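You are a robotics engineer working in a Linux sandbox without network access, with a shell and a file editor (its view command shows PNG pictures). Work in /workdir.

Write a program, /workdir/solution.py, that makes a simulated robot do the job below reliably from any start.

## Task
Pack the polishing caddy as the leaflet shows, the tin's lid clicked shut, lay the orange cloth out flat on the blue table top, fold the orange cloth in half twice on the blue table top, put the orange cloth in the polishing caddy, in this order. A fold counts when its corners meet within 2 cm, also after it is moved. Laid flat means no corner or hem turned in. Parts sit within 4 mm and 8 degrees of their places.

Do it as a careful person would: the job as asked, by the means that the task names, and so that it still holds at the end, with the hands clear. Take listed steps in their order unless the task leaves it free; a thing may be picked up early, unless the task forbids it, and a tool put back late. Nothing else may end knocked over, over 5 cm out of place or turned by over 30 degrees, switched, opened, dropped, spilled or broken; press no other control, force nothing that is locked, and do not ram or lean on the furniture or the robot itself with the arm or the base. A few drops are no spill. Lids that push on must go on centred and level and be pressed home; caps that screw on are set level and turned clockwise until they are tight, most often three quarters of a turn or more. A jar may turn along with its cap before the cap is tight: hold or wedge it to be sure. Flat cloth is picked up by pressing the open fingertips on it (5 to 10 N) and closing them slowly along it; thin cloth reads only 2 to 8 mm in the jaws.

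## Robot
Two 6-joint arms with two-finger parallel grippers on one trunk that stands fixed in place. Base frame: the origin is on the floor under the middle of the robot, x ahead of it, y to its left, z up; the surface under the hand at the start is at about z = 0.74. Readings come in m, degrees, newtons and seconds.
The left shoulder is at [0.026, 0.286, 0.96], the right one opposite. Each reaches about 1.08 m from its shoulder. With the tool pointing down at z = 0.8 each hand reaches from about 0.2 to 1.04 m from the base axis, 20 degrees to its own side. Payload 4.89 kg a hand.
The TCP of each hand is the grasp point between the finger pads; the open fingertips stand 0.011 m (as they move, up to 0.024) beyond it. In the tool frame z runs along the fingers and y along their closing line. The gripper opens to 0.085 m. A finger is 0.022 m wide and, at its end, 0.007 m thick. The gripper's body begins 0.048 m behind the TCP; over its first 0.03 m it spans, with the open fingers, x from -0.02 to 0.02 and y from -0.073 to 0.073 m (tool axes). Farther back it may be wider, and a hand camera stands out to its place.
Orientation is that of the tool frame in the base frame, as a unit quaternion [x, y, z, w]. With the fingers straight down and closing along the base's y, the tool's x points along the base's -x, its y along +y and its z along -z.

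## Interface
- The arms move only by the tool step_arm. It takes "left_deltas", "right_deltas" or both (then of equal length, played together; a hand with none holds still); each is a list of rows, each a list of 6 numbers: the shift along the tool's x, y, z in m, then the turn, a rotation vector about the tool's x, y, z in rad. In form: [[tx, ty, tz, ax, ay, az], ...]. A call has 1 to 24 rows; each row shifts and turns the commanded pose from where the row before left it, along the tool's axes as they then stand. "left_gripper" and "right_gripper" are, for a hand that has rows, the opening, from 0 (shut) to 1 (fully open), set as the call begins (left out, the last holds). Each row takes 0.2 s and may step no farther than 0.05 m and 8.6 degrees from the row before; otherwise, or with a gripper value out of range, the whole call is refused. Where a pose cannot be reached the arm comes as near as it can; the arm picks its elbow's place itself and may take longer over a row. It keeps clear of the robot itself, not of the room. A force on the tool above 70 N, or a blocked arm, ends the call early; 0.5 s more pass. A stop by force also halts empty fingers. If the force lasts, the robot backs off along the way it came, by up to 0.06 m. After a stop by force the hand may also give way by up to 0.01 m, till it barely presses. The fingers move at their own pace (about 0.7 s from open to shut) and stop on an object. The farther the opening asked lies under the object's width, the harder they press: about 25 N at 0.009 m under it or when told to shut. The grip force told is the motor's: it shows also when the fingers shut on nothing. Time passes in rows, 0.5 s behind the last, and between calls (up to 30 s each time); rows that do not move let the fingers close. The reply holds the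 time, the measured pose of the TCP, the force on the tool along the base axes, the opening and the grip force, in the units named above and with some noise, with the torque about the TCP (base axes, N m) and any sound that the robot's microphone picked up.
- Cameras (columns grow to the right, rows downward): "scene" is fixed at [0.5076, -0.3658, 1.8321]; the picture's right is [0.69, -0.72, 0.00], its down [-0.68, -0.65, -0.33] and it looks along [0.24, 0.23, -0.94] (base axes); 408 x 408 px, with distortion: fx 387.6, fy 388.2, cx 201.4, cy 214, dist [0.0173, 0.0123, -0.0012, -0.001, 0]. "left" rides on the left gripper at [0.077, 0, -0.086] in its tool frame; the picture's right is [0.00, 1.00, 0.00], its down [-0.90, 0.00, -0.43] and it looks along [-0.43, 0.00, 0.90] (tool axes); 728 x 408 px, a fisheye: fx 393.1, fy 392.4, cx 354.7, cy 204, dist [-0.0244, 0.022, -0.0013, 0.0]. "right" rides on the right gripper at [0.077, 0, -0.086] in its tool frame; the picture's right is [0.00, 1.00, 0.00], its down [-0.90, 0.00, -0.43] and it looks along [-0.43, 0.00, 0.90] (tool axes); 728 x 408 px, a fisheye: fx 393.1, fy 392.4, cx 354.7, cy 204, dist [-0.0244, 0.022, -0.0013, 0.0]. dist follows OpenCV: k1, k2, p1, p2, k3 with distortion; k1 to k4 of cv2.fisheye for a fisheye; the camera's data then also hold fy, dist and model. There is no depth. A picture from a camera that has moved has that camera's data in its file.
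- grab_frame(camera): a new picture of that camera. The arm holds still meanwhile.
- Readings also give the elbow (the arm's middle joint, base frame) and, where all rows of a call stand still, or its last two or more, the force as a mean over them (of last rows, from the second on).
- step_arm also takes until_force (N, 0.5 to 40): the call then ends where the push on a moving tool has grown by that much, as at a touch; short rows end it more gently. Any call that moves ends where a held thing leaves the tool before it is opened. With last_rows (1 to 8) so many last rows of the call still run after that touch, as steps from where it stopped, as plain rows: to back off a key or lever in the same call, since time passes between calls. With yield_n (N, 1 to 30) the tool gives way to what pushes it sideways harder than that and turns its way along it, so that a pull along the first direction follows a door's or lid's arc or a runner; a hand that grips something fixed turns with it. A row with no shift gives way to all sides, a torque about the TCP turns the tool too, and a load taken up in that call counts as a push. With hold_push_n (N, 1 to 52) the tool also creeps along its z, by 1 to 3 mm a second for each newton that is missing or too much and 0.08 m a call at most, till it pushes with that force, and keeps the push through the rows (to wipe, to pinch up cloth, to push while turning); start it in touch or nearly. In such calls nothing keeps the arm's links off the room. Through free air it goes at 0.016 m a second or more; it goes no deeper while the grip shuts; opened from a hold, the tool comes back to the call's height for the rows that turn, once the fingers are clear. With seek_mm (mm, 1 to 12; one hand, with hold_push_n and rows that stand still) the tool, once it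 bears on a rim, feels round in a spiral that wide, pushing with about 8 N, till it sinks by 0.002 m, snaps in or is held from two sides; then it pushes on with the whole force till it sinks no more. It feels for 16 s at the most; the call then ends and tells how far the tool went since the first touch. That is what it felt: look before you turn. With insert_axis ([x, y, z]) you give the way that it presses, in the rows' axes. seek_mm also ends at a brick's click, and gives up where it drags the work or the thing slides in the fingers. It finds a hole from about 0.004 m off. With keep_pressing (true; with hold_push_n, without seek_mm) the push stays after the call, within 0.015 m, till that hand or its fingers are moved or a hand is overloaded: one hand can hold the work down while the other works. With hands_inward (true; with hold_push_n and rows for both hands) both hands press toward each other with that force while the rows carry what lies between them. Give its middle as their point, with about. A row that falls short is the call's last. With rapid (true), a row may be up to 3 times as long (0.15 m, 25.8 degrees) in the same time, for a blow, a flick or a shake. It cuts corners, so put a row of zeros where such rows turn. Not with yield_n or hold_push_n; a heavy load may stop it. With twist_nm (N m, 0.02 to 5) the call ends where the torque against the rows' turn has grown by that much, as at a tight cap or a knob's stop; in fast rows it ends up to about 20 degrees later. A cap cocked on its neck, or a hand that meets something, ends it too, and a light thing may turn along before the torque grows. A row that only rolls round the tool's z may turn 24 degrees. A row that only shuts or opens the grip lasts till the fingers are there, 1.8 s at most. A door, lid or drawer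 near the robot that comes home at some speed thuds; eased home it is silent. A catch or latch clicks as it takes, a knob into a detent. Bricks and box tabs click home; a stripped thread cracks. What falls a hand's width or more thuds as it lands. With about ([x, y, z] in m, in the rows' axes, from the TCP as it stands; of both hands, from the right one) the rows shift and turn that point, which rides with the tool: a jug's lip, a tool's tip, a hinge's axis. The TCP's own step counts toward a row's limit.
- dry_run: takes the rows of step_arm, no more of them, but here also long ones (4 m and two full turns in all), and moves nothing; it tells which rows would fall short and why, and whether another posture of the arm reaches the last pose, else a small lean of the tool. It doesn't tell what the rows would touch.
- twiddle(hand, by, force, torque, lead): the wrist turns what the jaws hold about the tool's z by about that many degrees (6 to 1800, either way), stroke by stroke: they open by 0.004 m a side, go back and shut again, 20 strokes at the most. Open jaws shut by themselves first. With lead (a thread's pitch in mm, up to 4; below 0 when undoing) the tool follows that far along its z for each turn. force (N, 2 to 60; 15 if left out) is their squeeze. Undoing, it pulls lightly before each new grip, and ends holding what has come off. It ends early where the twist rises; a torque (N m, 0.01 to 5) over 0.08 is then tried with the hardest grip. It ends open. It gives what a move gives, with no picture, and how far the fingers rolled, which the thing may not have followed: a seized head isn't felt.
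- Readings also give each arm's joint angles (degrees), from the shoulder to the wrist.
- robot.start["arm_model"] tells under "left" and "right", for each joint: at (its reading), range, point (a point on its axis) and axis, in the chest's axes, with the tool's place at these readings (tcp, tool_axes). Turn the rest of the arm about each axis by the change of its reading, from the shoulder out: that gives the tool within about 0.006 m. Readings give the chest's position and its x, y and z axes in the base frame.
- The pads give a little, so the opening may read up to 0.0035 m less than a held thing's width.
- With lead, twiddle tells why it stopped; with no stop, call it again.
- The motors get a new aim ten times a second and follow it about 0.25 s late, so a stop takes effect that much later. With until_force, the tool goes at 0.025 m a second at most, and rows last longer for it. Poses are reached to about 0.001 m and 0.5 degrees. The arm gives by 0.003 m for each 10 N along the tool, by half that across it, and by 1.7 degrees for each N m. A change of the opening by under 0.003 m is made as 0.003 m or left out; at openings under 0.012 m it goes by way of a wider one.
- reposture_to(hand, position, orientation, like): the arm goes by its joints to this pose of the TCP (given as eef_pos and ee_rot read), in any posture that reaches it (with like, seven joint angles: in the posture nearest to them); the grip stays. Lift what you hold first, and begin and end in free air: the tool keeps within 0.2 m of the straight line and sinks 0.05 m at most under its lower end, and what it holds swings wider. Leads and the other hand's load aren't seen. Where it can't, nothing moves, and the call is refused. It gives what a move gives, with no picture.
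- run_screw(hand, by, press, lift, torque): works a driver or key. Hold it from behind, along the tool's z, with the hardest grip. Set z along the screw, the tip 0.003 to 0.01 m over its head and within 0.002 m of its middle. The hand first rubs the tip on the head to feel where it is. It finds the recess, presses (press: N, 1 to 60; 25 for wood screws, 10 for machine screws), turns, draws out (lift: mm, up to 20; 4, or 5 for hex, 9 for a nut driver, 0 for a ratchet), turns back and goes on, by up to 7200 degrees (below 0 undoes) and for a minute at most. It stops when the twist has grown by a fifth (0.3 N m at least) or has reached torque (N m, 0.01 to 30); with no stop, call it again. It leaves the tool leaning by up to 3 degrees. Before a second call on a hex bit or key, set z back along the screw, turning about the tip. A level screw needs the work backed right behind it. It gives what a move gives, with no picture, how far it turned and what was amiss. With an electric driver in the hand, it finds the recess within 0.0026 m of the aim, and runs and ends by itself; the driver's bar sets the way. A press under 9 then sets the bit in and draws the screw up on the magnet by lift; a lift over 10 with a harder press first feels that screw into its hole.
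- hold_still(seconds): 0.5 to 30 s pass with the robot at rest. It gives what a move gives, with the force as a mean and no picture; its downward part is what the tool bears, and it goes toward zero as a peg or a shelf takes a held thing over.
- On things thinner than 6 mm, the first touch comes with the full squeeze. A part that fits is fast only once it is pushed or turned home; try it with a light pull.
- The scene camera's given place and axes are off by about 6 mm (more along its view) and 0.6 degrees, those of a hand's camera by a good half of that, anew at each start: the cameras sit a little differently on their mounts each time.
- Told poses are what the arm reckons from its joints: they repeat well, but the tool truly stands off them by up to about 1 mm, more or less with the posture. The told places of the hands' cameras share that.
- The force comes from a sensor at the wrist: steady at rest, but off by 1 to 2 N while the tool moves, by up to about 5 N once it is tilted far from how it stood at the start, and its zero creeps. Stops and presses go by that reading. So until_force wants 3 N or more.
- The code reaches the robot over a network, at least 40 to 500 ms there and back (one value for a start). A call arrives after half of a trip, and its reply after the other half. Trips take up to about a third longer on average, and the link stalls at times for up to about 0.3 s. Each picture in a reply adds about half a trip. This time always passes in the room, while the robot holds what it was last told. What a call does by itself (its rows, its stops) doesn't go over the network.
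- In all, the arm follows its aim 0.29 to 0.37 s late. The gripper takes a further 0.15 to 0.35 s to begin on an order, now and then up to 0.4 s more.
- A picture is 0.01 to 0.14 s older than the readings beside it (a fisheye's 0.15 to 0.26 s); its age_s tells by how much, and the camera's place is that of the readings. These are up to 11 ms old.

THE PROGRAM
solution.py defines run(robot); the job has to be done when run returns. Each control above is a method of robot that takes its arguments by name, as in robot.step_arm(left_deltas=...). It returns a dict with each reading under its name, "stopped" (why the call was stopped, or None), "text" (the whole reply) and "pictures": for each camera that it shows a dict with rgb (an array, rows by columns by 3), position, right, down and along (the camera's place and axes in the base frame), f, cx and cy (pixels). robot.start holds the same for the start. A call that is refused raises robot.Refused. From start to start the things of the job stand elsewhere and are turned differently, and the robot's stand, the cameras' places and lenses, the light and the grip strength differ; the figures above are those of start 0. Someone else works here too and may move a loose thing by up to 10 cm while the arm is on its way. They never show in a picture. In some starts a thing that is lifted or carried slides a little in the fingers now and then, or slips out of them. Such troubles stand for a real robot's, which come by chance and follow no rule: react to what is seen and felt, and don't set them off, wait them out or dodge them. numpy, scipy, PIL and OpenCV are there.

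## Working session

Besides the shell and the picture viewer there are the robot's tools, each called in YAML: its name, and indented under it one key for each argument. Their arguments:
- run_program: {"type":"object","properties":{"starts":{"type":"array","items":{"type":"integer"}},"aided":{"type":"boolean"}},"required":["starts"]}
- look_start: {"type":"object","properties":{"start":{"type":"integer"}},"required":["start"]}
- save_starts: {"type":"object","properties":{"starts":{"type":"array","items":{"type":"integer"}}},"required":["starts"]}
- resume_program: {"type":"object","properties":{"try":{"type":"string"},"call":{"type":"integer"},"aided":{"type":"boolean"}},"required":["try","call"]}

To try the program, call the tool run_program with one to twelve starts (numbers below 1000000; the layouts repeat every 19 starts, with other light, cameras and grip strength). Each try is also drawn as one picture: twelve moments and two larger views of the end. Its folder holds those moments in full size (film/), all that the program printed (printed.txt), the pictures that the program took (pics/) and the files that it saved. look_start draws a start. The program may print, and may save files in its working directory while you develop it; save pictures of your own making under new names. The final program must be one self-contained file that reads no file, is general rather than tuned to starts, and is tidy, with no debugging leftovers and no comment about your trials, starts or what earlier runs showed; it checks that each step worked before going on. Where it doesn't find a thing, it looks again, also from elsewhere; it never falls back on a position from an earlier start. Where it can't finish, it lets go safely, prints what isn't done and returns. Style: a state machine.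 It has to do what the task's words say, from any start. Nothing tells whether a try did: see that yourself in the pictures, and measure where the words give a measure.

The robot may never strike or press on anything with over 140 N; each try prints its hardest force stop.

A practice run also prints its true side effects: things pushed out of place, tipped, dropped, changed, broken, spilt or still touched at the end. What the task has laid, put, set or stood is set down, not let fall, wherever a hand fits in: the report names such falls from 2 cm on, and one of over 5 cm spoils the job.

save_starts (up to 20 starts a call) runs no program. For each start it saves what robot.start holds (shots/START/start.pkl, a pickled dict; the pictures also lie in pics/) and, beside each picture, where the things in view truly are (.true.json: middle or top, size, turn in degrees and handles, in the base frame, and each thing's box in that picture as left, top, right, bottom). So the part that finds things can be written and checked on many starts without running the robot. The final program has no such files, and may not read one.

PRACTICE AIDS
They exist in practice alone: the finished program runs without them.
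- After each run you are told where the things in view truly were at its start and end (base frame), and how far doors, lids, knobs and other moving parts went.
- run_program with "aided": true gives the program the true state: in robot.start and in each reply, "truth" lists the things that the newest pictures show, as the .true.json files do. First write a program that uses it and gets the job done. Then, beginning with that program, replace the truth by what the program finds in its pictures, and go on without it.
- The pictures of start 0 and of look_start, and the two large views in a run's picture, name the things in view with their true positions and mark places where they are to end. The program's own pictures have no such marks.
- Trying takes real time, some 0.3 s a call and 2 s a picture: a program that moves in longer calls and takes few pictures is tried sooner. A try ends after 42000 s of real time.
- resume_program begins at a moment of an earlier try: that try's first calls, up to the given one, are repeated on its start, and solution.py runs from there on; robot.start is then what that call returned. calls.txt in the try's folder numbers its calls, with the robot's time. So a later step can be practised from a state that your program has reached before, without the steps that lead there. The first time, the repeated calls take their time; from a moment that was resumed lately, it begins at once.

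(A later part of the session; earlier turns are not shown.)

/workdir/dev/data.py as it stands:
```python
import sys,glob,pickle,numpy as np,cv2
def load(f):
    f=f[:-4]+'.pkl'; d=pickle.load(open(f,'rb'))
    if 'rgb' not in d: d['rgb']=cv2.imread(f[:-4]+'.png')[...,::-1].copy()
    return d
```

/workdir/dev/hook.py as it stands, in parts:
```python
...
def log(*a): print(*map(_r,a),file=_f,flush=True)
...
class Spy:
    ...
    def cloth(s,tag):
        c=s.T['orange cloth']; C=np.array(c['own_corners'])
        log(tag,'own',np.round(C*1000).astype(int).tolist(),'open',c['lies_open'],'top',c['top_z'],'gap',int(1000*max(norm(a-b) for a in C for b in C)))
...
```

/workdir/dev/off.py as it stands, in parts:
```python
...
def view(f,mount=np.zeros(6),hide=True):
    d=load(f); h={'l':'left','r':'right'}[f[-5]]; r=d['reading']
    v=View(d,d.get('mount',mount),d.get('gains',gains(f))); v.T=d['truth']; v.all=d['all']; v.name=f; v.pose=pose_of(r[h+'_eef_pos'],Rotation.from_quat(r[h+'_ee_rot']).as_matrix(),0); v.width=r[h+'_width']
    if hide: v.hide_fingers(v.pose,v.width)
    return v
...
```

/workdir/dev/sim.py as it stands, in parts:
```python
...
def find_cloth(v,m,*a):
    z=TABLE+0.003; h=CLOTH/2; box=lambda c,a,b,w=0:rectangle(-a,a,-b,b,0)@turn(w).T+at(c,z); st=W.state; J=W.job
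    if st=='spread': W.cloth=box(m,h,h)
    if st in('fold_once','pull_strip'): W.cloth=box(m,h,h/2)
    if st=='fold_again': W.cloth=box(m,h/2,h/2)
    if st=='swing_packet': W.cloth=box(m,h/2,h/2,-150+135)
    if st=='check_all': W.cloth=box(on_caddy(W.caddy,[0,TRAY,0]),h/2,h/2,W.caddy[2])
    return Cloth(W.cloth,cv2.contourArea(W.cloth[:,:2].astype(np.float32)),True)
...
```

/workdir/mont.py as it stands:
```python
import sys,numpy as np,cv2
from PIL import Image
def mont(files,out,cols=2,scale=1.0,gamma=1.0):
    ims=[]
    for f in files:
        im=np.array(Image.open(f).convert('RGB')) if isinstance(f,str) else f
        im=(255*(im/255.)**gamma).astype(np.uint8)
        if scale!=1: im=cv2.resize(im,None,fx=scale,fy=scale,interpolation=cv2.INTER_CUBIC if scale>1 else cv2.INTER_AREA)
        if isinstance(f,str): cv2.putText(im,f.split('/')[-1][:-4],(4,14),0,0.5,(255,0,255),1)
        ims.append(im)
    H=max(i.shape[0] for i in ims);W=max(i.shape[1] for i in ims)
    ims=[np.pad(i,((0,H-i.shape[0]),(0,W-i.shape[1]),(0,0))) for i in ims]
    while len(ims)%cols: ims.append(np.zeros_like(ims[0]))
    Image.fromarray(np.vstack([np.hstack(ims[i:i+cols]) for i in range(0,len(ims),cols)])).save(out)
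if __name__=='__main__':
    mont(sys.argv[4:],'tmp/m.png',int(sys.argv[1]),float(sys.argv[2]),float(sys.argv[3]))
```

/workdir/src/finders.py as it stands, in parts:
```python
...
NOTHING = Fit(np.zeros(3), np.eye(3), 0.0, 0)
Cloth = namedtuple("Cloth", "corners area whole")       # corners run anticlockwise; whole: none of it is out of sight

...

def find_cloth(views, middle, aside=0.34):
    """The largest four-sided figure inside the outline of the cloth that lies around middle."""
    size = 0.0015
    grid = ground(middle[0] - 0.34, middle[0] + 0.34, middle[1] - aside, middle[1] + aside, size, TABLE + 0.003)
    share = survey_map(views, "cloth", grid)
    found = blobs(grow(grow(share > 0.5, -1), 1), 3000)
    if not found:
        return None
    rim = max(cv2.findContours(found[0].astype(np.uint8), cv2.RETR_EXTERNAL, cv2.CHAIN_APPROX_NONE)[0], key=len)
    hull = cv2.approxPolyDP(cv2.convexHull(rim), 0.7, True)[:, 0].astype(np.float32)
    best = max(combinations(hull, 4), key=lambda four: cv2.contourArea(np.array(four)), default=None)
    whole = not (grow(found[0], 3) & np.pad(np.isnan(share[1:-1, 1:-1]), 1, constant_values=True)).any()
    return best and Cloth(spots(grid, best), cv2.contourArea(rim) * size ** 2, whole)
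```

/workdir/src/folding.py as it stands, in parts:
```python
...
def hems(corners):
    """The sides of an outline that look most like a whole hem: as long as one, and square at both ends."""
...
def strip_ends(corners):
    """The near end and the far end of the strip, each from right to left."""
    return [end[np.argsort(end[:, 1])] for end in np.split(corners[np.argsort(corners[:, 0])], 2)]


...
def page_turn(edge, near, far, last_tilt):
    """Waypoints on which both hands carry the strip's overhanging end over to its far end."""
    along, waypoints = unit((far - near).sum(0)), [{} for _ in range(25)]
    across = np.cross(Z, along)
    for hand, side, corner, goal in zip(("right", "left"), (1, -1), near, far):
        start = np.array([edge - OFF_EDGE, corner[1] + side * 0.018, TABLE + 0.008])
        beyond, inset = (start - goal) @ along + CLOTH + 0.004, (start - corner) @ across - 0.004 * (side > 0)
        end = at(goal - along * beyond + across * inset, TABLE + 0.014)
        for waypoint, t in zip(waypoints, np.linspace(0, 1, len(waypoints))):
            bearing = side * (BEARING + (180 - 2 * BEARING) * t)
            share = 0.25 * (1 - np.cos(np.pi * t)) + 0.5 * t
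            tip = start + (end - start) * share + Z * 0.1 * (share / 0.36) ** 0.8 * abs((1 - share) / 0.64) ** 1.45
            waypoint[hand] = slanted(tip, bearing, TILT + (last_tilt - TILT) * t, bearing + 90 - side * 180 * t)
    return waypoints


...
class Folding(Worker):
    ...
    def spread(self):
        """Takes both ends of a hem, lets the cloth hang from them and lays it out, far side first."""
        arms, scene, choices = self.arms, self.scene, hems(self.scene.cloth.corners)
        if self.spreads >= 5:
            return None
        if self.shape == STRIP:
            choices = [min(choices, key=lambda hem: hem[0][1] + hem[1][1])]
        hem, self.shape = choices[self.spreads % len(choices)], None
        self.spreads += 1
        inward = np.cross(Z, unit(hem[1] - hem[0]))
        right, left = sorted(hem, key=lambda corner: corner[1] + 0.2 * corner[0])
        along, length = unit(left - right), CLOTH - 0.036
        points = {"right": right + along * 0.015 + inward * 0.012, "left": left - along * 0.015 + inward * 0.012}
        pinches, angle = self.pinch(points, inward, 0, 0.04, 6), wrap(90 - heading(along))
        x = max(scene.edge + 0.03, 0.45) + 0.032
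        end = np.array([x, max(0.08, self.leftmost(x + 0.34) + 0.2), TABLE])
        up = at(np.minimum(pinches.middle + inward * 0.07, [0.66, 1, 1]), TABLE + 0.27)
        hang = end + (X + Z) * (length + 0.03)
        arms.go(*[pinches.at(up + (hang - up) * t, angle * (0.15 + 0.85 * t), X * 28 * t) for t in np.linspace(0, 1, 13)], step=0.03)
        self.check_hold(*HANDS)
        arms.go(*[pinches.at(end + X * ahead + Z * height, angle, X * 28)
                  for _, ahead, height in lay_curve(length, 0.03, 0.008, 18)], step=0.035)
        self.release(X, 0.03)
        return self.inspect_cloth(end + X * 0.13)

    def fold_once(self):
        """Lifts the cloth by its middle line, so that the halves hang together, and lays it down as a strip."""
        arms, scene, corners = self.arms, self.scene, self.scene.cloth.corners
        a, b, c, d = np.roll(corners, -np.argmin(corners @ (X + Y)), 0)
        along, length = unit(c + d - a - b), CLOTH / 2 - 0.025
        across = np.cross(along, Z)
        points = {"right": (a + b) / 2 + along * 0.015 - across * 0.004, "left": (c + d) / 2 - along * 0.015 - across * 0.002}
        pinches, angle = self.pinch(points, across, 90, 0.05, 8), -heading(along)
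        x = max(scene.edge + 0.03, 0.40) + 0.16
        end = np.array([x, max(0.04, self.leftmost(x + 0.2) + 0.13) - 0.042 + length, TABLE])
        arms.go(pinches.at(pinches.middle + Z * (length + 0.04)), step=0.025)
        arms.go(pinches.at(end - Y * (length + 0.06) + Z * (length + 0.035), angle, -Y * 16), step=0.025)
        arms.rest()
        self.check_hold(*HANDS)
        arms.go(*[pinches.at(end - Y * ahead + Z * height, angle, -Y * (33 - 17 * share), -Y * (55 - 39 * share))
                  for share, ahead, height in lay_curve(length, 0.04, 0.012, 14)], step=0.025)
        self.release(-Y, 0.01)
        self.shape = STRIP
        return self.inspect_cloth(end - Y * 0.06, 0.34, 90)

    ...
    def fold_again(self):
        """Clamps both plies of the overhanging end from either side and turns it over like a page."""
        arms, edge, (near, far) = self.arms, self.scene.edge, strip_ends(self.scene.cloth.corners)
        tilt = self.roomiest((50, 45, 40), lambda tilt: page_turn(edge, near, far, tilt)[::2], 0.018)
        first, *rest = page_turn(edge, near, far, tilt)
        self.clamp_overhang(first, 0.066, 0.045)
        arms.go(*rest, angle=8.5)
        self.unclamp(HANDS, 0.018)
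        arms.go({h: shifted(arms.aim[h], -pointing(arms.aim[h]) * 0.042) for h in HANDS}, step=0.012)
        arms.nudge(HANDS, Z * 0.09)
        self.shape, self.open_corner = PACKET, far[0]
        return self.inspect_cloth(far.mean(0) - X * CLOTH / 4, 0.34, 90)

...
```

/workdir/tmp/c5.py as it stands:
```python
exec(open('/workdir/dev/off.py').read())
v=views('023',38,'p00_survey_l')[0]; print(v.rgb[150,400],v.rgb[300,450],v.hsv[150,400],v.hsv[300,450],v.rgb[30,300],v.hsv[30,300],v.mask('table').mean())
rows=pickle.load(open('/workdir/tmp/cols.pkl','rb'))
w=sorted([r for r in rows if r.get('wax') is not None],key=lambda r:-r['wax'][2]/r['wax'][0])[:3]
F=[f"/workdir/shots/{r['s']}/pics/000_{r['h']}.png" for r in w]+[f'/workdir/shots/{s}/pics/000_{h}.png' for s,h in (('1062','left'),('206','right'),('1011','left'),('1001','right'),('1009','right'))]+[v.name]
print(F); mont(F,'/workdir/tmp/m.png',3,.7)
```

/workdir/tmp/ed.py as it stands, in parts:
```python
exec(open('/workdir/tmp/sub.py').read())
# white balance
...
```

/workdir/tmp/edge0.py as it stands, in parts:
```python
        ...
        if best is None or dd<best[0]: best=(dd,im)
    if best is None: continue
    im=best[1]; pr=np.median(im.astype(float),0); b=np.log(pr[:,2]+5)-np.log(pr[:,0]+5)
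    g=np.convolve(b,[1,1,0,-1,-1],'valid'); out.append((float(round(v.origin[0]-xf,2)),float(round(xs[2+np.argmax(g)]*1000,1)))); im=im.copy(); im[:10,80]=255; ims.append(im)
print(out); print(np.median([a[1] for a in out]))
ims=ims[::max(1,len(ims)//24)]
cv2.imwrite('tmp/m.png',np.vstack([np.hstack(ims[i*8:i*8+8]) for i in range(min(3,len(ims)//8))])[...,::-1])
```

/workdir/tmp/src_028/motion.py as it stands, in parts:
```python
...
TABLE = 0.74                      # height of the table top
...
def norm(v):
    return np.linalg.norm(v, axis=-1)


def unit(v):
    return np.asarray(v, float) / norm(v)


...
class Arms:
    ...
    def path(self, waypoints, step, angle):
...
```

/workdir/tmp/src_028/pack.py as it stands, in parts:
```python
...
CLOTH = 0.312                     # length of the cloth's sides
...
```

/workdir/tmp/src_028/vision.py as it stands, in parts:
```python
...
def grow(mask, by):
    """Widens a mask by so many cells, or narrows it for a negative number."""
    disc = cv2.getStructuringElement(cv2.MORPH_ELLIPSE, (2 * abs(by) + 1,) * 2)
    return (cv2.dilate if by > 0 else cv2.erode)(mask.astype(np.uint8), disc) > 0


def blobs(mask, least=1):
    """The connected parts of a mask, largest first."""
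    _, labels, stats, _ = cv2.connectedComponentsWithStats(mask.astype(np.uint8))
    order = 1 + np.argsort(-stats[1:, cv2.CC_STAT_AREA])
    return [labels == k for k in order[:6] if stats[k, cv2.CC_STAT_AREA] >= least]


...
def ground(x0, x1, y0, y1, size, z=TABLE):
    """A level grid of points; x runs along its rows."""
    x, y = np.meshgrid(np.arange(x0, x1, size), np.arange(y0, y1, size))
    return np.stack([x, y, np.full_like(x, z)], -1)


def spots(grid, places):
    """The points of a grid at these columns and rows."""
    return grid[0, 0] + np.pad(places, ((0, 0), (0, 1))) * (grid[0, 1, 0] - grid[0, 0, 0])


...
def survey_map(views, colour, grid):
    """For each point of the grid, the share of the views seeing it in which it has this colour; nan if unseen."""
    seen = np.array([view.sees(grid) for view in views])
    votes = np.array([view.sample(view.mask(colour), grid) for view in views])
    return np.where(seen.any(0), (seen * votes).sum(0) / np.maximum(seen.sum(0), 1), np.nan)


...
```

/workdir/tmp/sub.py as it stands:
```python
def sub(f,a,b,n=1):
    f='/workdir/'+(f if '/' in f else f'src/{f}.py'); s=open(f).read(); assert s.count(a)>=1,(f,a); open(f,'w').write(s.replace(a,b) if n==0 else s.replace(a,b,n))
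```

```bash
cd /workdir && cat > an11.py <<'E'
import sys,re,ast,glob,numpy as np
np.set_printoptions(suppress=True,precision=1,linewidth=200); n=np.linalg.norm
print('spread: start | right: along, inward, w, Fz | left | corner z before | after: z, sides')
for run in sys.argv[1:]:
  for f in sorted(glob.glob(f'runs/{run}_start*/log.txt')):
    L=open(f).read().split('\n'); st=None; P=[]; k=0; S=None
    for l in L:
        if l.startswith('=='): st=l.split()[1]; P=[]
        m=re.match(r'#\d+ t\S+ pinch (\d+) .* l (\[[^]]*\]) F(\[[^]]*\]) w(\S+) r (\[[^]]*\]) F(\[[^]]*\]) w(\S+)',l)
        if m and st=='spread': P.append([np.array(eval(x)) for x in m.groups()[1:]])
        if l.startswith('   CLOTH'):
            C=np.array(ast.literal_eval(l[13:l.index(' open')]),float)
            if st=='spread' and len(P)>=5 and k==0:
                k+=1; r=P[1][3][:2]*1000; le=P[1][0][:2]*1000
                i=np.argmin(n(S[:,:2]-r,axis=1)); j=np.argmin(n(S[:,:2]-le,axis=1)); a,b=S[i,:2],S[j,:2]; al=(b-a)/n(b-a); inw=np.array([-al[1],al[0]])
                inw*=np.sign((S[:,:2].mean(0)-a)@inw)
                print(f.split('/')[1][:3]+'/'+f.split('/')[1][9:],i,j,'hd %4.0f'%np.degrees(np.arctan2(al[1],al[0])),'| R %4.1f %4.1f w%.1f F%4.1f | L %4.1f %4.1f w%.1f F%4.1f |'%((r-a)@al,(r-a)@inw,P[4][5]*1000,P[1][4][2],(b-le)@al,(le-b)@inw,P[4][2]*1000,P[1][1][2]),(S[:,2]-740).astype(int),'|',(C[:,2]-740).astype(int),n(C-np.roll(C,-1,0),axis=1).astype(int),l[l.index(' open'):])
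            S=C
E
python3 an11.py 022 028 029
```

```text
spread: start | right: along, inward, w, Fz | left | corner z before | after: z, sides
028/43 0 3 hd    6 | R 17.8 15.9 w2.3 F 7.2 | L 16.7 12.6 w2.3 F 5.8 | [1 7 2 1] | [1 5 1 2] [310 315 307 314]  open 1.0 top 0.752 gap 442
028/44 0 3 hd    8 | R 16.2 13.2 w2.3 F 7.8 | L 18.4 10.5 w2.3 F 8.1 | [1 7 2 1] | [1 5 1 2] [309 315 308 313]  open 0.99 top 0.752 gap 441
028/45 0 3 hd    8 | R 17.2 15.4 w2.5 F 6.2 | L 20.4 15.2 w2.5 F 7.2 | [1 7 2 1] | [1 1 1 2] [311 316 306 314]  open 0.98 top 0.752 gap 444
028/49 0 3 hd    8 | R 18.4 13.8 w2.4 F 7.5 | L 15.5  8.5 w0.0 F 6.5 | [1 7 2 1] | [27  7  9  2] [279 299 190 311]  open 0.62 top 0.781 gap 431
028/50 0 3 hd    8 | R 19.6 13.1 w2.4 F 7.0 | L 15.8 11.5 w2.4 F 6.1 | [1 7 2 1] | [1 5 1 2] [307 315 307 313]  open 0.99 top 0.752 gap 439
028/51 0 3 hd    9 | R 15.6 15.4 w2.6 F 6.4 | L 18.4 14.5 w2.6 F 6.1 | [1 7 2 1] | [1 5 1 2] [310 314 309 314]  open 1.0 top 0.752 gap 443
028/52 0 3 hd    4 | R 11.4 15.9 w2.5 F 6.6 | L 18.6 13.5 w2.5 F 6.8 | [1 7 2 1] | [1 1 1 2] [309 315 306 313]  open 0.98 top 0.752 gap 442
028/53 0 3 hd    6 | R 16.4 14.1 w2.5 F 7.6 | L 15.8 13.8 w2.5 F 6.8 | [1 7 2 1] | [1 1 1 2] [309 315 307 313]  open 0.99 top 0.752 gap 442
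028/55 0 3 hd    9 | R 14.9 15.1 w2.4 F 6.5 | L 21.1 14.9 w2.4 F 5.2 | [1 7 2 1] | [1 5 1 3] [309 316 306 315]  open 0.99 top 0.753 gap 444
028/56 0 3 hd    8 | R 17.4 12.8 w2.4 F 5.9 | L 20.5 13.9 w2.4 F 6.7 | [1 7 2 1] | [1 4 1 2] [309 315 307 312]  open 0.99 top 0.752 gap 440
029/57 0 3 hd    8 | R 16.9 15.0 w2.5 F 6.2 | L 21.3 13.9 w2.5 F 6.4 | [1 7 2 1] | [1 5 1 2] [310 315 309 315]  open 0.99 top 0.752 gap 444
029/58 0 3 hd    9 | R 15.6 15.8 w2.3 F 6.4 | L 12.6  9.5 w2.0 F 7.1 | [1 7 2 1] | [1 5 1 1] [309 313 280 291]  open 0.98 top 0.751 gap 441
029/59 0 3 hd    8 | R 17.5 14.5 w2.5 F 7.7 | L 21.1 12.2 w2.5 F 6.1 | [1 7 2 1] | [1 1 1 2] [308 316 309 314]  open 1.0 top 0.751 gap 442
029/60 0 3 hd    8 | R 15.5 15.7 w2.5 F 6.7 | L 20.7 15.0 w2.5 F 7.5 | [1 7 2 1] | [1 5 1 3] [310 315 306 314]  open 0.99 top 0.753 gap 442
029/61 0 3 hd    9 | R 16.6 13.3 w2.4 F 6.7 | L 17.1 13.4 w2.4 F 9.0 | [1 7 2 1] | [1 5 1 1] [311 315 310 313]  open 0.99 top 0.749 gap 442
029/62 0 3 hd    6 | R 11.0 15.8 w2.5 F 4.0 | L 19.8 13.9 w2.5 F 7.7 | [1 7 2 1] | [1 5 1 1] [309 315 309 313]  open 0.99 top 0.751 gap 442
029/63 0 3 hd    8 | R 17.8 14.7 w2.6 F 5.3 | L 17.7 13.3 w2.6 F 7.0 | [1 7 2 1] | [1 5 1 1] [309 315 310 314]  open 0.99 top 0.75 gap 442
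029/64 0 3 hd    8 | R 14.3 14.1 w2.3 F 9.3 | L 19.4 17.4 w2.3 F 5.5 | [1 4 2 1] | [1 1 1 2] [311 315 305 313]  open 0.99 top 0.753 gap 443
029/65 0 3 hd    8 | R 13.1 15.4 w2.4 F 7.4 | L 19.3 15.1 w2.4 F 6.5 | [1 6 2 1] | [1 1 1 2] [308 314 307 314]  open 0.99 top 0.752 gap 441
029/66 0 3 hd    7 | R 11.8 13.1 w2.6 F 7.9 | L 16.1 10.6 w2.6 F 6.7 | [1 7 2 1] | [1 5 1 2] [308 316 310 314]  open 1.0 top 0.751 gap 441
029/67 0 3 hd    8 | R 12.4 14.6 w2.4 F 5.4 | L 19.4 14.6 w2.4 F 4.6 | [1 7 2 1] | [1 5 1 2] [309 315 306 313]  open 0.99 top 0.752 gap 441
029/68 0 3 hd    8 | R 19.0 13.2 w2.4 F 6.9 | L 15.7 10.4 w2.4 F 7.3 | [1 6 2 1] | [1 5 1 2] [310 316 306 313]  open 0.99 top 0.752 gap 442
```

```bash
cd /workdir && cat > tmp/c4.py <<'E'
exec(open('/workdir/dev/off.py').read())
def sharpened(corners, rim, lo=0.008, hi=0.045):
    out=[]
    for k,c in enumerate(corners):
        rows=[]
        for other in (corners[k-1],corners[(k+1)%4]):
            way=unit(other-c); nrm=np.cross(Z,way); t,s=(rim-c)@way,(rim-c)@nrm
            near=(t>lo)&(t<hi)&(abs(s)<0.8*t)&(abs(s)<0.012)
            sl,off=np.polyfit(t[near],s[near],1) if near.sum()>8 else (0,0)
            rows.append([*(nrm-sl*way)[:2],off])
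        rows=np.array(rows); out.append(c+np.r_[np.linalg.solve(rows[:,:2],rows[:,2]),0])
    return np.array(out)
for kind in ('inspect_cloth','fold_once','pull_strip','fold_again','swing_packet'):
  fs=sorted(glob.glob(f'runs/02[289]_start*/p*_{kind}_l.png'))
  seen=set(); E={}
  for f in fs:
    k=os.path.dirname(f)
    if k in seen: continue
    seen.add(k)
    v=view(f); T=v.T.get('orange cloth')
    if not T: continue
    C=np.array(T['own_corners']); middle=np.array(T['corners']).mean(0); c=find_cloth([v],middle)
    if not c.whole: continue
    if kind in('fold_once','pull_strip') and max(norm(C[0]-C[1]),norm(C[2]-C[3]))>.012: continue
    if kind in('fold_again','swing_packet') and norm(C[:,None]-C).max()>.025: continue
    size=0.0015
    grid = ground(middle[0] - 0.34, middle[0] + 0.34, middle[1] - .34, middle[1] + .34, size, TABLE + 0.003)
    share = survey_map([v], "cloth", grid); found = blobs(grow(grow(share > 0.5, -1), 1), 3000)
    rim = spots(grid,max(cv2.findContours(found[0].astype(np.uint8), cv2.RETR_EXTERNAL, cv2.CHAIN_APPROX_NONE)[0], key=len)[:,0].astype(float))
    S=c.corners
    O={'inspect_cloth':C[[0,3]],'fold_once':np.array([(C[0]+C[1])/2,(C[2]+C[3])/2]),'pull_strip':np.array([(C[0]+C[1])/2,(C[2]+C[3])/2])}.get(kind,C.mean(0)[None])
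    idx=[np.argmin(norm(S-o)) for o in O]
    for nm,Q in dict(old=S,l45=sharpened(S,rim),l70=sharpened(S,rim,.01,.07)).items():
        e=(Q[idx]-O)[:,:2]*1000; E.setdefault(nm,[]).append(e.ravel())
  for nm,e in E.items(): print(kind,len(e),nm,'mean',np.mean(e,0).round(1),'sd',np.std(e,0).round(1),'range',np.ptp(e,axis=0).round(1))
E
python3 tmp/c4.py
```

```text
inspect_cloth 31 old mean [ 0.8 -2.5 -3.4 -1.2] sd [1.2 1.3 1.3 1.2] range [4.5 6.  6.5 6.5]
inspect_cloth 31 l45 mean [-0.3 -1.2 -1.3 -0.9] sd [1.1 1.1 1.1 1.4] range [4.8 5.7 5.  7.9]
inspect_cloth 31 l70 mean [-0.8 -1.3 -1.7 -0.2] sd [1.1 1.  1.2 1.2] range [5.3 4.8 5.7 6.5]
fold_once 23 old mean [ 1.5 -0.2 -1.3 -3.3] sd [2.1 1.3 2.2 1.1] range [9.5 5.8 9.5 5.3]
fold_once 23 l45 mean [-1.2 -0.   1.  -3.4] sd [1.6 0.9 1.5 0.9] range [5.8 3.3 7.1 4.3]
fold_once 23 l70 mean [-1.2  0.7  1.5 -3.1] sd [1.3 0.9 1.4 0.8] range [6.6 2.9 6.3 3.9]
pull_strip 21 old mean [ 4.1 -1.  -0.4 -3.9] sd [1.5 0.9 2.4 1.9] range [ 5.5  3.5 11.5  7.3]
pull_strip 21 l45 mean [ 0.6 -0.5  1.6 -3.3] sd [1.2 0.8 1.8 0.9] range [5.  2.7 7.7 3.7]
pull_strip 21 l70 mean [ 0.9  0.6  1.8 -2.9] sd [1.2 0.8 1.4 0.9] range [5.6 2.8 5.3 3.1]
fold_again 22 old mean [ 1.9 -2.6] sd [4.3 4.2] range [15.5 19.2]
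fold_again 22 l45 mean [ 3.2 -4.3] sd [5.4 2.4] range [28.6 10.4]
fold_again 22 l70 mean [ 4.2 -4.2] sd [3.9 1.8] range [17.3  8. ]
swing_packet 21 old mean [-2.8 -1.7] sd [2.3 3.8] range [ 8.  16.5]
swing_packet 21 l45 mean [-5.3 -3.8] sd [2.1 3.6] range [11.3 15.1]
swing_packet 21 l70 mean [-5.7 -4.4] sd [1.7 3.7] range [ 6.8 13.7]
```

```bash
cd /workdir && python3 - <<'E'
import glob,re
for f in sorted(glob.glob('runs/02[89]_start*/log.txt')):
    L=open(f).read().split('\n'); st=None; out=[]
    for i,l in enumerate(L):
        if l.startswith('=='): st=l.split()[1]
        if st in('fold_again','take_packet') and re.search(r'clamp_overhang 2 \{\} ',l): out.append(st[:6]+' '+','.join('%.1f'%(float(x)*1000) for x in re.findall(r' w(\S+)',l)))
        if st in('fold_again','take_packet','lay_packet') and l.startswith('   CLOTH'): out.append('gap'+l.split('gap')[1])
    print(f[5:16],' | '.join(out))
E
cat >> tmp/c4.py <<'E'
E
python3 - <<'E'
import re
s=open('/workdir/tmp/c4.py').read()
s=s.replace("for kind in ('inspect_cloth','fold_once','pull_strip','fold_again','swing_packet')","for kind in ('fold_once','pull_strip','swing_packet')")
s=s.replace("    for nm,Q in dict(","    S=np.roll(S,-np.argmin(S@(X+Y*(1 if kind!='swing_packet' else .5))),0); E.setdefault('diff',[]).append(((sharpened(S,rim,.01,.07)-S)[:,:2]*1000).ravel()); Q=sharpened(S,rim,.01,.07); E.setdefault('len',[]).append(np.r_[norm(Q-np.roll(Q,-1,0)),norm(Q[:2]-Q[2:]),c.area]*1000); continue\n    for nm,Q in dict(")
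open('/workdir/tmp/c5.py','w').write(s)
E
python3 tmp/c5.py
```

```text
028_start42 
028_start43 fold_a 2.3,2.3 | gap 23 | take_p 4.3 | gap 33 | gap 28
028_start44 fold_a 2.1,2.3 | gap 16 | take_p 4.4 | gap 16 | gap 20
028_start45 fold_a 2.0,2.0 | gap 23 | take_p 5.3 | gap 11 | gap 12
028_start46 
028_start49 fold_a 2.4,2.1 | gap 32 | take_p 3.6 | gap 35 | gap 36
028_start50 fold_a 1.9,2.4 | gap 11 | take_p 4.8 | gap 14 | gap 18
028_start51 fold_a 1.9,2.6 | gap 10 | take_p 4.8 | gap 12 | gap 18
028_start52 fold_a 1.9,2.5 | gap 9 | take_p 4.7 | gap 12 | gap 12
028_start53 fold_a 1.9,1.9 | gap 9 | take_p 5.3 | gap 8 | gap 9
028_start55 fold_a 1.9,1.9 | gap 11 | take_p 4.8 | gap 9 | gap 16
028_start56 fold_a 1.8,2.1 | gap 9 | take_p 3.5 | gap 7 | take_p 4.9 | gap 6 | gap 9
029_start57 fold_a 1.7,2.0 | gap 8 | take_p 5.3 | gap 6 | gap 14
029_start58 fold_a 2.0,1.6 | gap 161 | take_p 3.9 | gap 167 | gap 178
029_start59 fold_a 2.0,2.7 | gap 8 | take_p 4.0 | gap 6 | gap 9
029_start60 fold_a 2.5,2.2 | gap 18 | take_p 6.1 | gap 17 | gap 19
029_start61 fold_a 2.4,2.0 | gap 19 | take_p 3.6 | gap 15 | gap 30
029_start62 
029_start63 fold_a 2.6,1.6 | gap 161 | take_p 3.5 | gap 156 | take_p 4.5 | gap 271 | gap 235
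029_start64 fold_a 2.3,1.7 | gap 185 | take_p 4.0 | gap 188 | gap 198
029_start65 fold_a 6.4,1.3 | gap 51 | take_p 3.6 | gap 262 | gap 243
029_start66 fold_a 1.9,1.9 | gap 39 | take_p 4.5 | gap 8 | gap 13
029_start67 fold_a 2.4,1.6 | gap 94 | take_p 4.0 | gap 92 | gap 85
029_start68 
fold_once 23 diff mean [-2.7  0.9  2.8  0.2  1.6  1.6 -0.4 -0.1] sd [1.5 1.  2.2 0.8 1.1 1.3 1.3 1.2] range [ 6.3  4.7 10.5  3.2  4.6  6.2  5.6  5. ]
fold_once 23 len mean [320.3 165.2 321.5 157.4 365.7 352.4  50.9] sd [2.4 2.5 1.  1.1 1.3 1.6 0.2] range [12.1 13.   4.7  3.5  5.7  6.6  1.2]
pull_strip 21 diff mean [-3.2  1.6  2.2  0.9  1.7  1.5 -0.5  0.3] sd [0.7 0.8 2.8 1.9 1.2 1.  1.4 1.6] range [ 2.4  2.9 14.2  7.5  4.8  4.3  6.5  7.3]
pull_strip 21 len mean [312.9 165.2 323.7 157.7 362.  351.7  50.6] sd [2.8 1.1 2.6 1.2 2.3 2.8 0.3] range [11.1  5.1 13.8  4.9  7.6 13.9  1.1]
swing_packet 21 diff mean [-2.8 -2.7  1.6 -2.1  0.6  3.5 -2.1  4.1] sd [2.7 1.7 1.6 1.3 1.8 1.7 1.4 1.5] range [7.9 7.2 6.6 5.2 8.4 6.5 6.2 6.7]
swing_packet 21 len mean [165.5 162.5 170.8 162.3 231.2 236.1  26.6] sd [1.9 5.2 3.3 2.7 2.4 4.2 0.5] range [ 7.6 18.  11.6  9.3  9.  14.1  2.3]
```

```bash
cd /workdir && cp -r src tmp/src_029 && python3 - <<'E'
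exec(open('/workdir/tmp/sub.py').read())
sub('finders','''Cloth = namedtuple("Cloth", "corners area whole")       # corners run anticlockwise; whole: none of it is out of sight''',
'''# corners: run anticlockwise; exact: the same, where the hems' lines cross; whole: none of the cloth is out of sight
Cloth = namedtuple("Cloth", "corners exact area whole")''')
sub('finders','''def find_cloth(views, middle, aside=0.34):''','''def hem_crossing(rim, corner, *neighbours):
    """Where the lines through the outline on either side of a corner cross."""
    normals, offsets = [], []
    for way in (unit(other - corner) for other in neighbours):
        along, aside = (rim - corner) @ way, (rim - corner) @ np.cross(Z, way)
        near = (along > 0.01) & (along < 0.07) & (abs(aside) < np.minimum(0.8 * along, 0.012))
        slope, offset = np.polyfit(along[near], aside[near], 1) if near.sum() > 15 else (0.0, 0.0)
        normals.append(np.cross(Z, way) - slope * way)
        offsets.append(offset)
    return corner + np.linalg.lstsq(normals, offsets, rcond=0.2)[0]


def find_cloth(views, middle):''')
sub('finders','''middle[1] - aside, middle[1] + aside''','''middle[1] - 0.34, middle[1] + 0.34''')
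sub('finders','''    whole = not (grow(found[0], 3) & np.pad(np.isnan(share[1:-1, 1:-1]), 1, constant_values=True)).any()
    return best and Cloth(spots(grid, best), cv2.contourArea(rim) * size ** 2, whole)''',
'''    if best is None:
        return None
    corners = spots(grid, best)
    exact = np.array([hem_crossing(spots(grid, rim[:, 0]), corners[k], corners[k - 1], corners[k - 3]) for k in range(4)])
    whole = not (grow(found[0], 3) & np.pad(np.isnan(share[1:-1, 1:-1]), 1, constant_values=True)).any()
    return Cloth(corners, exact, cv2.contourArea(rim) * size ** 2, whole)''')
sub('folding','hems(self.scene.cloth.corners)','hems(self.scene.cloth.exact)')
sub('folding','''right + along * 0.015 + inward * 0.012, "left": left - along * 0.015 + inward * 0.012''','''right + along * 0.0165 + inward * 0.0135, "left": left - along * 0.0165 + inward * 0.0145''')
sub('folding','''arms, scene, corners = self.arms, self.scene, self.scene.cloth.corners''','''arms, scene, corners = self.arms, self.scene, self.scene.cloth.exact''')
sub('folding','''(a + b) / 2 + along * 0.015 - across * 0.004, "left": (c + d) / 2 - along * 0.015 - across * 0.002''','''(a + b) / 2 + along * 0.017 - across * 0.002, "left": (c + d) / 2 - along * 0.017 - across * 0.003''')
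sub('folding','''arms, edge, (near, far) = self.arms, self.scene.edge, strip_ends(self.scene.cloth.corners)''','''arms, edge, (near, far) = self.arms, self.scene.edge, strip_ends(self.scene.cloth.exact)''')
sub('folding','''(start - goal) @ along + CLOTH + 0.004''','''(start - goal) @ along + CLOTH + 0.008''')
E
grep -n "find_cloth\|Cloth(" src/*.py dev/sim.py dev/hook.py; cat src/packing.py
```

```text
src/finders.py:160:def find_cloth(views, middle):
src/finders.py:176:    return Cloth(corners, exact, cv2.contourArea(rim) * size ** 2, whole)
src/job.py:50:            cloth = find_cloth(views, scene.caddy)
src/packing.py:243:        scene.cloth = find_cloth(both, [scene.edge + 0.25, 0.0], 0.66) or scene.cloth
src/scene.py:149:            cloth = find_cloth(views, middle)
dev/sim.py:55:def find_cloth(v,m,*a):
dev/sim.py:62:    return Cloth(W.cloth,cv2.contourArea(W.cloth[:,:2].astype(np.float32)),True)


# ---------------------------------------------------------------- packing
# A grip is [x, y, z, lean]: where the part's foot is in tool axes, and at what lean of the hand it stands upright.

Plan = namedtuple("Plan", "cost hand pick put next")
YAWS = range(-195, 226, 15)
TOUR = ((0.54, 0.0, 1.02, 0), (0.62, -0.07, 1.04, 80), (0.72, 0.0, 1.07, 0), (0.62, 0.07, 1.04, -80), (0.54, 0.0, 0.93, 0))
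NUDGES = [0 * X] + [toward(angle) * far for far in (0.0013, 0.0026) for angle in (0, 180, 60, 240, 120, 300)]


def grasp(name, place, yaw, lean, share):
    """The pose at which the pads close on the part's axis (at this share of it if it lies), with the fingertips clear."""
    part, axis = PARTS[name], place.frame[:, 2]
    corner, cosine = 0.011 * abs(np.sin(np.radians(lean))), np.cos(np.radians(lean))
    if axis[2] > 0.7:
        pad = min(0.018, (part.height - part.grip) / 2)
        along = part.grip + corner + pad * cosine
    else:
        pad, along = min(0.018, (part.width / 2 - 0.002 - corner) / cosine), part.height * share
    return leaning(place.origin + axis * along, yaw, lean, tip_reach(part.width) - pad)


def grip_of(pose, place):
    x, _, z = place.frame[:, 2] @ axes(pose)
    return np.r_[(place.origin - pose[:3]) @ axes(pose), np.degrees(np.arctan2(-x, -z))]


def held_place(pose, grip):
    return Fit(placed(grip[:3], pose), axes(pose) @ axes(leaning(Z, 0, grip[3])).T, 0, 0)


def fit_held(view, name, pose, grip, loose):
    """Fits a part in the hand. loose is about the middle of the pads, in level axes that are turned with the hand."""
    part, place, level = PARTS[name], held_place(pose, grip), turn(pose[3])
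    pads = placed(Z * (tip_reach(part.width) - min(0.018, (part.height - part.grip) / 2)), pose)
    origin, frame = (place.origin - pads) @ level, level.T @ place.frame
    pieces = [piece._replace(points=origin + piece.points @ frame.T) for piece in SHAPES[name]]
    found = max((fit([view], pieces, pads - Z * slid, level, loose, (14, 8, 4, 2)) for slid in (0, 2 * loose[2], 4 * loose[2])),
                key=lambda found: found.count)
    return found._replace(origin=found.origin + found.frame @ origin, frame=found.frame @ frame)


def carrying(grip, foot, yaw, lean):
    pose = leaning(foot, yaw, lean)
    return shifted(pose, -axes(pose) @ grip[:3])


class Packing(Worker):
    """The steps that put the tin, its lid and the bottles in their wells."""

    def __init__(self, robot):
        super().__init__(robot)
        self.tours, self.misses = 0, Counter()
        self.name = self.opening = self.plan = self.grip = self.grip_error = None

    # -------- planning

    def cheapest(self, hand, poses, opening, near_yaw, foot):
        """Of some poses for holding the part at foot, the one with most room for the least turn, and what it costs."""
        but = (LID, TIN) if self.name == LID and foot[2] > BLOCK else (self.name,)
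        hull, posts, reach, best = hand_points(opening), self.scene.posts(*but), self.arms.reach[hand], (np.inf, None)
        for pose in sorted(poses, key=lambda p: abs(p[3] - near_yaw)):
            cost = abs(pose[3] - near_yaw) / 90 + max(0, -pose[4]) / 10
            if cost + 0.6 < best[0] and min(reach.spare(pose), reach.spare(shifted(pose, Z * 0.11))) > 0.012:
                gap = self.gap(hand, pose, hull, posts)
                if gap > 0.002 and cost + 0.02 / min(gap, 0.03) < best[0]:
                    best = cost + 0.02 / min(gap, 0.03), pose
        return best

    def best_put(self, hand, grip, foot, near_yaw, lying=None):
        """The best pose for putting the part there: upright, or else, at the lean `lying`, with its cap toward the robot."""
        poses = [carrying(grip, foot, yaw, grip[3] if lying is None else lying) for yaw in YAWS]
        if lying is not None:
            poses = [pose for pose in poses if held_place(pose, grip).frame[0, 2] < -0.9]
        return self.cheapest(hand, poses, PARTS[self.name].width + 0.012, near_yaw, foot)

    def picks(self, hand):
        """The best pose for taking the part, for each way of holding it."""
        place, found = self.scene.parts[self.name], []
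        if place.frame[2, 2] > 0.9:
            choices = [(lean, YAWS, [0]) for lean in (0, 10, -10, 20, -20, 30, -30)]
        else:
            ways = [heading(place.frame[:, 2]) + np.array([-360, 0, 360]) + flip for flip in (0, -180)]
            choices = product((0, 20, -20, 42, -42, 52, -52), ways, [(0.42, 0.28, 0.56, 0.15)])
        for lean, yaws, shares in choices:
            for share in shares:
                poses = [grasp(self.name, place, yaw, lean, share) for yaw in yaws if YAWS[0] <= yaw <= YAWS[-1]]
                cost, pose = self.cheapest(hand, poses, self.opening, 10, place.origin)
                if pose is not None:
                    found.append((cost, pose, grip_of(pose, place)))
                    break
        return found

    def best_plan(self, hand, picks, foot, next_step, most_lean=None):
        best = Plan(np.inf, hand, None, None, next_step)
        for cost, pick, grip in picks:
            lean = lean_of(pick) if most_lean is None else grip[3]
            if cost + abs(lean) / 6 < best.cost and abs(lean) <= (most_lean or 25):
                more, put = self.best_put(hand, grip, foot, pick[3] / 2, lean if most_lean is None else None)
                best = min(best, Plan(cost + more + abs(lean) / 6, hand, pick, put, next_step), key=lambda plan: plan.cost)
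        return best

    def within_reach(self, hand, spots):
        return [spot for spot in spots if self.arms.reach[hand].spare(pose_at(at(spot, CRUISE))) > 0.02]

    def plans(self):
        """Straight to the well if the right hand can do that; else first to a spot where the part is easier to take."""
        scene, radius = self.scene, PARTS[self.name].width / 2
        picks = {hand: self.picks(hand) for hand in HANDS}
        standing = upright(scene.parts[self.name])
        if standing:
            yield self.best_plan("right", picks["right"], seat(scene.caddy, self.name), "insert", 31)
        for lying, hand in product([False] if standing else [False, True], HANDS):
            spots = self.within_reach(hand, scene.bare_spots(self.name, 0.1 if lying else radius + 0.02))
            for spot in (self.within_reach("right", spots) if standing else spots)[:12:2]:
                yield self.best_plan(hand, picks[hand], spot + Z * radius * lying, "set_down", None if lying else 50)

    def make_plan(self):
        for slack in (0.026, 0.01):
            self.opening = min(FULL, PARTS[self.name].width + slack)
            for plan in self.plans():
                if plan.cost < (20 if plan.next == "insert" else 30):
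                    return plan
        raise Trouble("no way to take the " + self.name)

    # -------- handling

    def carry(self, goal):
        """Takes the part to a pose on a low way that is clear and stays over the table."""
        arms, hand, posts, best = self.arms, self.plan.hand, self.scene.posts(self.name), (np.inf, None)
        load = body(self.name, held_place(arms.aim[hand], self.grip))[::4]
        hull = np.vstack([hand_points(arms.width(hand)), (load - arms.aim[hand][:3]) @ axes(arms.aim[hand])])
        side = toward(heading(goal - arms.aim[hand]) + 90)
        for z, detour in sorted(product(np.arange(TABLE + 0.06, TABLE + 0.27, 0.02), (0, -0.06, 0.06, -0.12, 0.12)),
                                key=lambda option: option[0] + 0.25 * abs(option[1])):
            a, b = raised(arms.aim[hand], z), raised(goal, z)
            way = [a, shifted((a + b) / 2, side * detour), b]
            if detour and way[1][0] < self.scene.edge + 0.05:
                continue
            poses = [a] + [p for p, q in zip(way, way[1:]) for p in np.linspace(p, q, int(norm((q - p)[:3]) / 0.02) + 3)[1:]]
            lack = max(0, 0.015 - min(self.gap(hand, pose, hull, posts) for pose in poses))
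            lack += max(0, 0.005 - min(arms.reach[hand].spare(pose) for pose in poses))
            best = min(best, (lack + z / 100, way), key=lambda pair: pair[0])
            if not lack:
                break
        arms.go(*[{hand: pose} for pose in best[1]], step=0.04)
        if best[1][-1][2] > goal[2] + 0.001:
            arms.go({hand: goal}, step=0.018)

    def still_holding(self):
        return abs(self.arms.width(self.plan.hand) - PARTS[self.name].width) < 0.007

    def seen_grip(self, view, grip, loose=None):
        """The grip that the picture shows; unless told otherwise, the part may have slid down, and a flat one pivoted."""
        if not self.still_holding():
            raise Trouble(f"the {self.name} is not in the hand")
        pose, pivots = self.arms.measured(self.plan.hand), self.name in TWIN
        found = fit_held(view, self.name, pose, grip, loose or (0, 0.001 * pivots, 0.003, 0, 2 * pivots, 0))
        return grip_of(pose, found) if sure(found, 0.35) else grip

    def check_grip(self):
        """Sees how far the part has slid since it was taken; returns the picture."""
        view = self.look(self.plan.hand)
        self.grip = self.seen_grip(view, self.grip + self.grip_error) - self.grip_error
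        view.hide(body(self.name, held_place(self.arms.measured(self.plan.hand), self.grip)))
        return view

    def lower(self, pose, clear):
        """Goes down to the pose, slowly from `clear` above it, till the part touches. Returns how high that was."""
        hand = self.plan.hand
        self.arms.go({hand: shifted(pose, Z * clear)}, step=0.015)
        self.arms.move({hand: shifted(pose, -Z * 0.008)}, until_force=4, step=0.003)
        return self.arms.measured(hand)[2] - pose[2]

    def aim_at_seat(self):
        """Looks at the held part and its seat; returns where its foot has to go, or None if the caddy has moved."""
        scene = self.scene
        before, view = seat(scene.caddy, self.name), self.check_grip()
        tin = copy(view)
        if not scene.update_caddy([view]):
            self.find_caddy_again()
            return None
        foot = seat(scene.caddy, self.name)
        if norm(foot - before) > 0.01:
            return None
        if self.name == LID:
            found = fit([tin], [WAX], seat(scene.caddy, TIN), np.eye(3), [0.001, 0.001, 0, 0, 0, 0], (5, 3, 2))
            return at(found.origin, foot[2]) if sure(found) else foot
        return foot

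    def sink(self, foot, yaw):
        """Lowers the part into its well, with a light push if it meets the rim. Returns how high it stopped."""
        pose = carrying(self.grip, foot, yaw, self.grip[3])
        if self.lower(pose, 0.021) > 0.004:
            self.arms.stay(["right"], 8, hold_push_n=6, insert_axis=(-axes(pose)[2]).tolist())
        return self.arms.measured("right")[2] - pose[2]

    def hook_lid(self, foot, yaw):
        """Tilts the lid, hooks its low side over the tin's rim, levels it and lowers it. Returns how high it stopped."""
        def pose(ahead, up, tilt):
            return {"right": carrying(self.grip, foot + toward(yaw) * ahead + Z * up, yaw, self.grip[3] + tilt)}

        stages = (-0.003, 0.0085, 5), (0.0015, 0.008, 5), (0.0015, 0.006, 0)
        self.arms.go(pose(-0.003, 0.0155, 5), step=0.015)
        self.arms.go(*[pose(*stage) for stage in stages for _ in range(2)], step=0.002, angle=2)
        self.arms.move(pose(0.0005, -0.0055, 0), until_force=5, step=0.003)
        return self.arms.measured("right")[2] - pose(0, 0, 0)["right"][2]

    def let_go(self):
        hand, part = self.plan.hand, PARTS[self.name]
        self.scene.parts[self.name] = held_place(self.arms.measured(hand), self.grip)
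        self.arms.stay([hand], grip=part.width + 0.012)
        self.grip = None
        self.arms.nudge([hand], Z * (part.height - part.grip + 0.04), step=0.025)

    def find_caddy_again(self):
        for height in (0.28, 0.4):
            pose = overlook(self.scene.caddy, height, 0)
            if self.grip is None:
                self.hop({"right": pose})
            else:
                self.carry(pose)
            if self.scene.update_caddy([self.look("right") if self.grip is None else self.check_grip()]):
                return
        raise Trouble("the caddy is not in sight")

    # -------- states

    def survey(self):
        """Looks the table over from several sides; the first tour also sets up the cameras."""
        scene, views = self.scene, {h: [] for h in HANDS}
        aside = (0.0, 0.0, -0.12, 0.12)[self.tours % 4]
        self.tours += 1
        for x, y, z, yaw in TOUR:
            self.hop({h: pose_at([x - abs(aside) / 2, y + middle + aside, z], yaw) for h, middle in zip(HANDS, (0.30, -0.32))})
            for h in HANDS:
                views[h].append(self.look(h))
        self.cameras = self.cameras or {h: {"gains": balance(views[h]), "mount": calibrate(views[h])} for h in HANDS}
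        both = views["left"] + views["right"]
        scene.edge = scene.edge or find_edge(both)
        scene.leaflet = find_leaflet(both, scene.edge)
        scene.cloth = find_cloth(both, [scene.edge + 0.25, 0.0], 0.66) or scene.cloth
        if not (scene.cloth and scene.update_caddy(views["right"])):
            raise Trouble("the cloth or the caddy is not in sight")
        missing = [name for name in scene.loose() if not scene.update_part(both, name)]
        if missing and (self.tours < 3 or missing[0] == scene.loose()[0]):
            raise Trouble("not in sight: " + ", ".join(missing))
        return "fetch"

    def fetch(self):
        """Takes the next part, after a last look from just above it."""
        arms, scene = self.arms, self.scene
        if not scene.loose():
            return "inspect_cloth"
        name = self.name = scene.loose()[0]
        if name not in scene.parts:
            return "survey"
        if scene.in_seat(name):
            return "check_seat"
        arms.clicked &= name != LID
        _, hand, pick, _, next_step = self.plan = self.make_plan()
        self.park(OTHER[hand])
        self.hop({hand: shifted(pick, Z * 0.11)}, self.opening)
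        view, before = self.look(hand), scene.parts[name]
        if not scene.update_part([view], name):
            raise Trouble(f"the {name} is gone")
        place = scene.parts[name]
        if norm(place.origin - before.origin) > 0.008 or place.frame[:, 2] @ before.frame[:, 2] < 0.99:
            return "fetch"
        pose = shifted(pick, body(name, place).mean(0) - body(name, before).mean(0))
        arms.go({hand: shifted(pose, Z * (body(name, place)[:, 2].max() + 0.006 - placed(Z * TIP, pose)[2]))}, step=0.016)
        arms.go({hand: pose}, until_force=6)
        arms.stay([hand], grip=PARTS[name].width - 0.012)
        view = self.look(hand)
        grip = grip_of(arms.measured(hand), place)
        seen = self.seen_grip(view, grip * [1, 0, 1, 1], (0.002, 0.001, 0, 0, 0, 0))
        self.grip = np.where([0, 1, 0, 0], seen, grip if norm((seen - grip)[:3]) < 0.003 else seen)
        self.grip_error = (self.seen_grip(view, self.grip) - self.grip) * [1, 0, 1, 1]
        return next_step

    def set_down(self):
        """Puts the part on a bare spot of the table."""
        hand, put = self.plan.hand, self.plan.put
        if self.plan.next != "set_down":
            spots = self.within_reach(hand, self.scene.bare_spots(self.name, PARTS[self.name].width / 2 + 0.03))
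            put = next((put for spot in spots[:30] for _, put in [self.best_put(hand, self.grip, spot, 0)] if put is not None), None)
            if put is None:
                raise Trouble("no bare spot for the " + self.name)
        target = held_place(put, self.grip)
        foot = at(target.origin, TABLE + (0 if target.frame[2, 2] > 0.7 else PARTS[self.name].width / 2))
        self.carry(shifted(put, Z * 0.04))
        before = self.grip[3]
        self.check_grip()
        lean = self.grip[3] if target.frame[2, 2] > 0.7 else lean_of(put) + self.grip[3] - before
        self.lower(carrying(self.grip, foot, put[3], lean), 0.008)
        self.let_go()
        self.scene.parts[self.name] = Fit(foot, np.eye(3) if target.frame[2, 2] > 0.7 else target.frame, 0, 0)
        return "fetch"

    def insert(self):
        """Lowers the part into its well, or the lid on to the tin; if it lands on the rim, lifts it and tries beside."""
        arms, name, lean = self.arms, self.name, self.grip[3]
        _, pose = self.best_put("right", self.grip, seat(self.scene.caddy, name), arms.aim["right"][3] / 2)
        if pose is None:
            return "set_down"
        yaw = pose[3]
        aside = toward(yaw) * 0.035 * max(0.0, 1 - lean / 25) * (name == LID)
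        hover = arms.reach["right"].nearest(shifted(pose, Z * 0.045 + aside))
        self.carry(hover)
        for attempt in range(7):
            foot = self.aim_at_seat()
            if foot is None:
                return "insert"
            if name == LID and attempt and abs(self.grip[3] - lean) > 2.5:
                break
            foot = foot + turn(yaw) @ NUDGES[self.misses[name] % len(NUDGES)] * (1.5 if name in TWIN else 1)
            high = self.hook_lid(foot, yaw) if name == LID else self.sink(foot, yaw)
            if high < 0.0045 or name == LID and arms.clicked:
                self.let_go()
                return "check_seat"
            self.misses[name] += 1
            arms.nudge(["right"], Z * (0.03 - high), step=0.01)
            arms.go({"right": hover}, step=0.015)
        return "set_down"

    def check_seat(self):
        """Sees, from more sides if need be, that the part stands in its seat."""
        scene, name = self.scene, self.name
        for yaw in (None, 0, 60):
            if yaw is not None:
                self.hop({"right": overlook((seat(scene.caddy, name) + scene.caddy) / 2, 0.3, yaw)})
            view = self.look("right")
            bare = copy(view)
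            bare.hide(body(name, scene.parts[name]))
            if scene.update_caddy([bare]) and scene.update_part([view], name) and scene.in_seat(name):
                break
        else:
            raise Trouble(f"the {name} is not in its place")
        if name == LID and not self.arms.clicked:
            return "press_lid"
        scene.packed.append(name)
        return "fetch"

    def press_lid(self):
        """Presses the middle of the lid with the shut fingertips till it clicks."""
        arms, near = self.arms, self.arms.aim["right"]
        top = seat(self.scene.caddy, LID) + Z * PARTS[LID].height
        poses = [leaning(top, near[3], lean_of(near) * share, TIP) for share in (0.0, 0.5, 1.0)]
        pose = next((p for p in poses if arms.reach["right"].spare(raised(p, near[2])) > 0.008), poses[-1])
        for force in (48, 52):
            arms.go({"right": shifted(pose, Z * 0.03)}, grip=0, step=0.02)
            arms.go({"right": shifted(pose, Z * 0.01)}, step=0.01)
            arms.move({"right": shifted(pose, -Z * 0.008)}, until_force=4, step=0.004)
            arms.stay(["right"], 6, hold_push_n=force)
            arms.nudge(["right"], Z * 0.07, step=0.02)
            if arms.clicked:
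                arms.stay(["right"], grip=FULL)
                return "check_seat"
        raise Trouble("the lid did not click")
```

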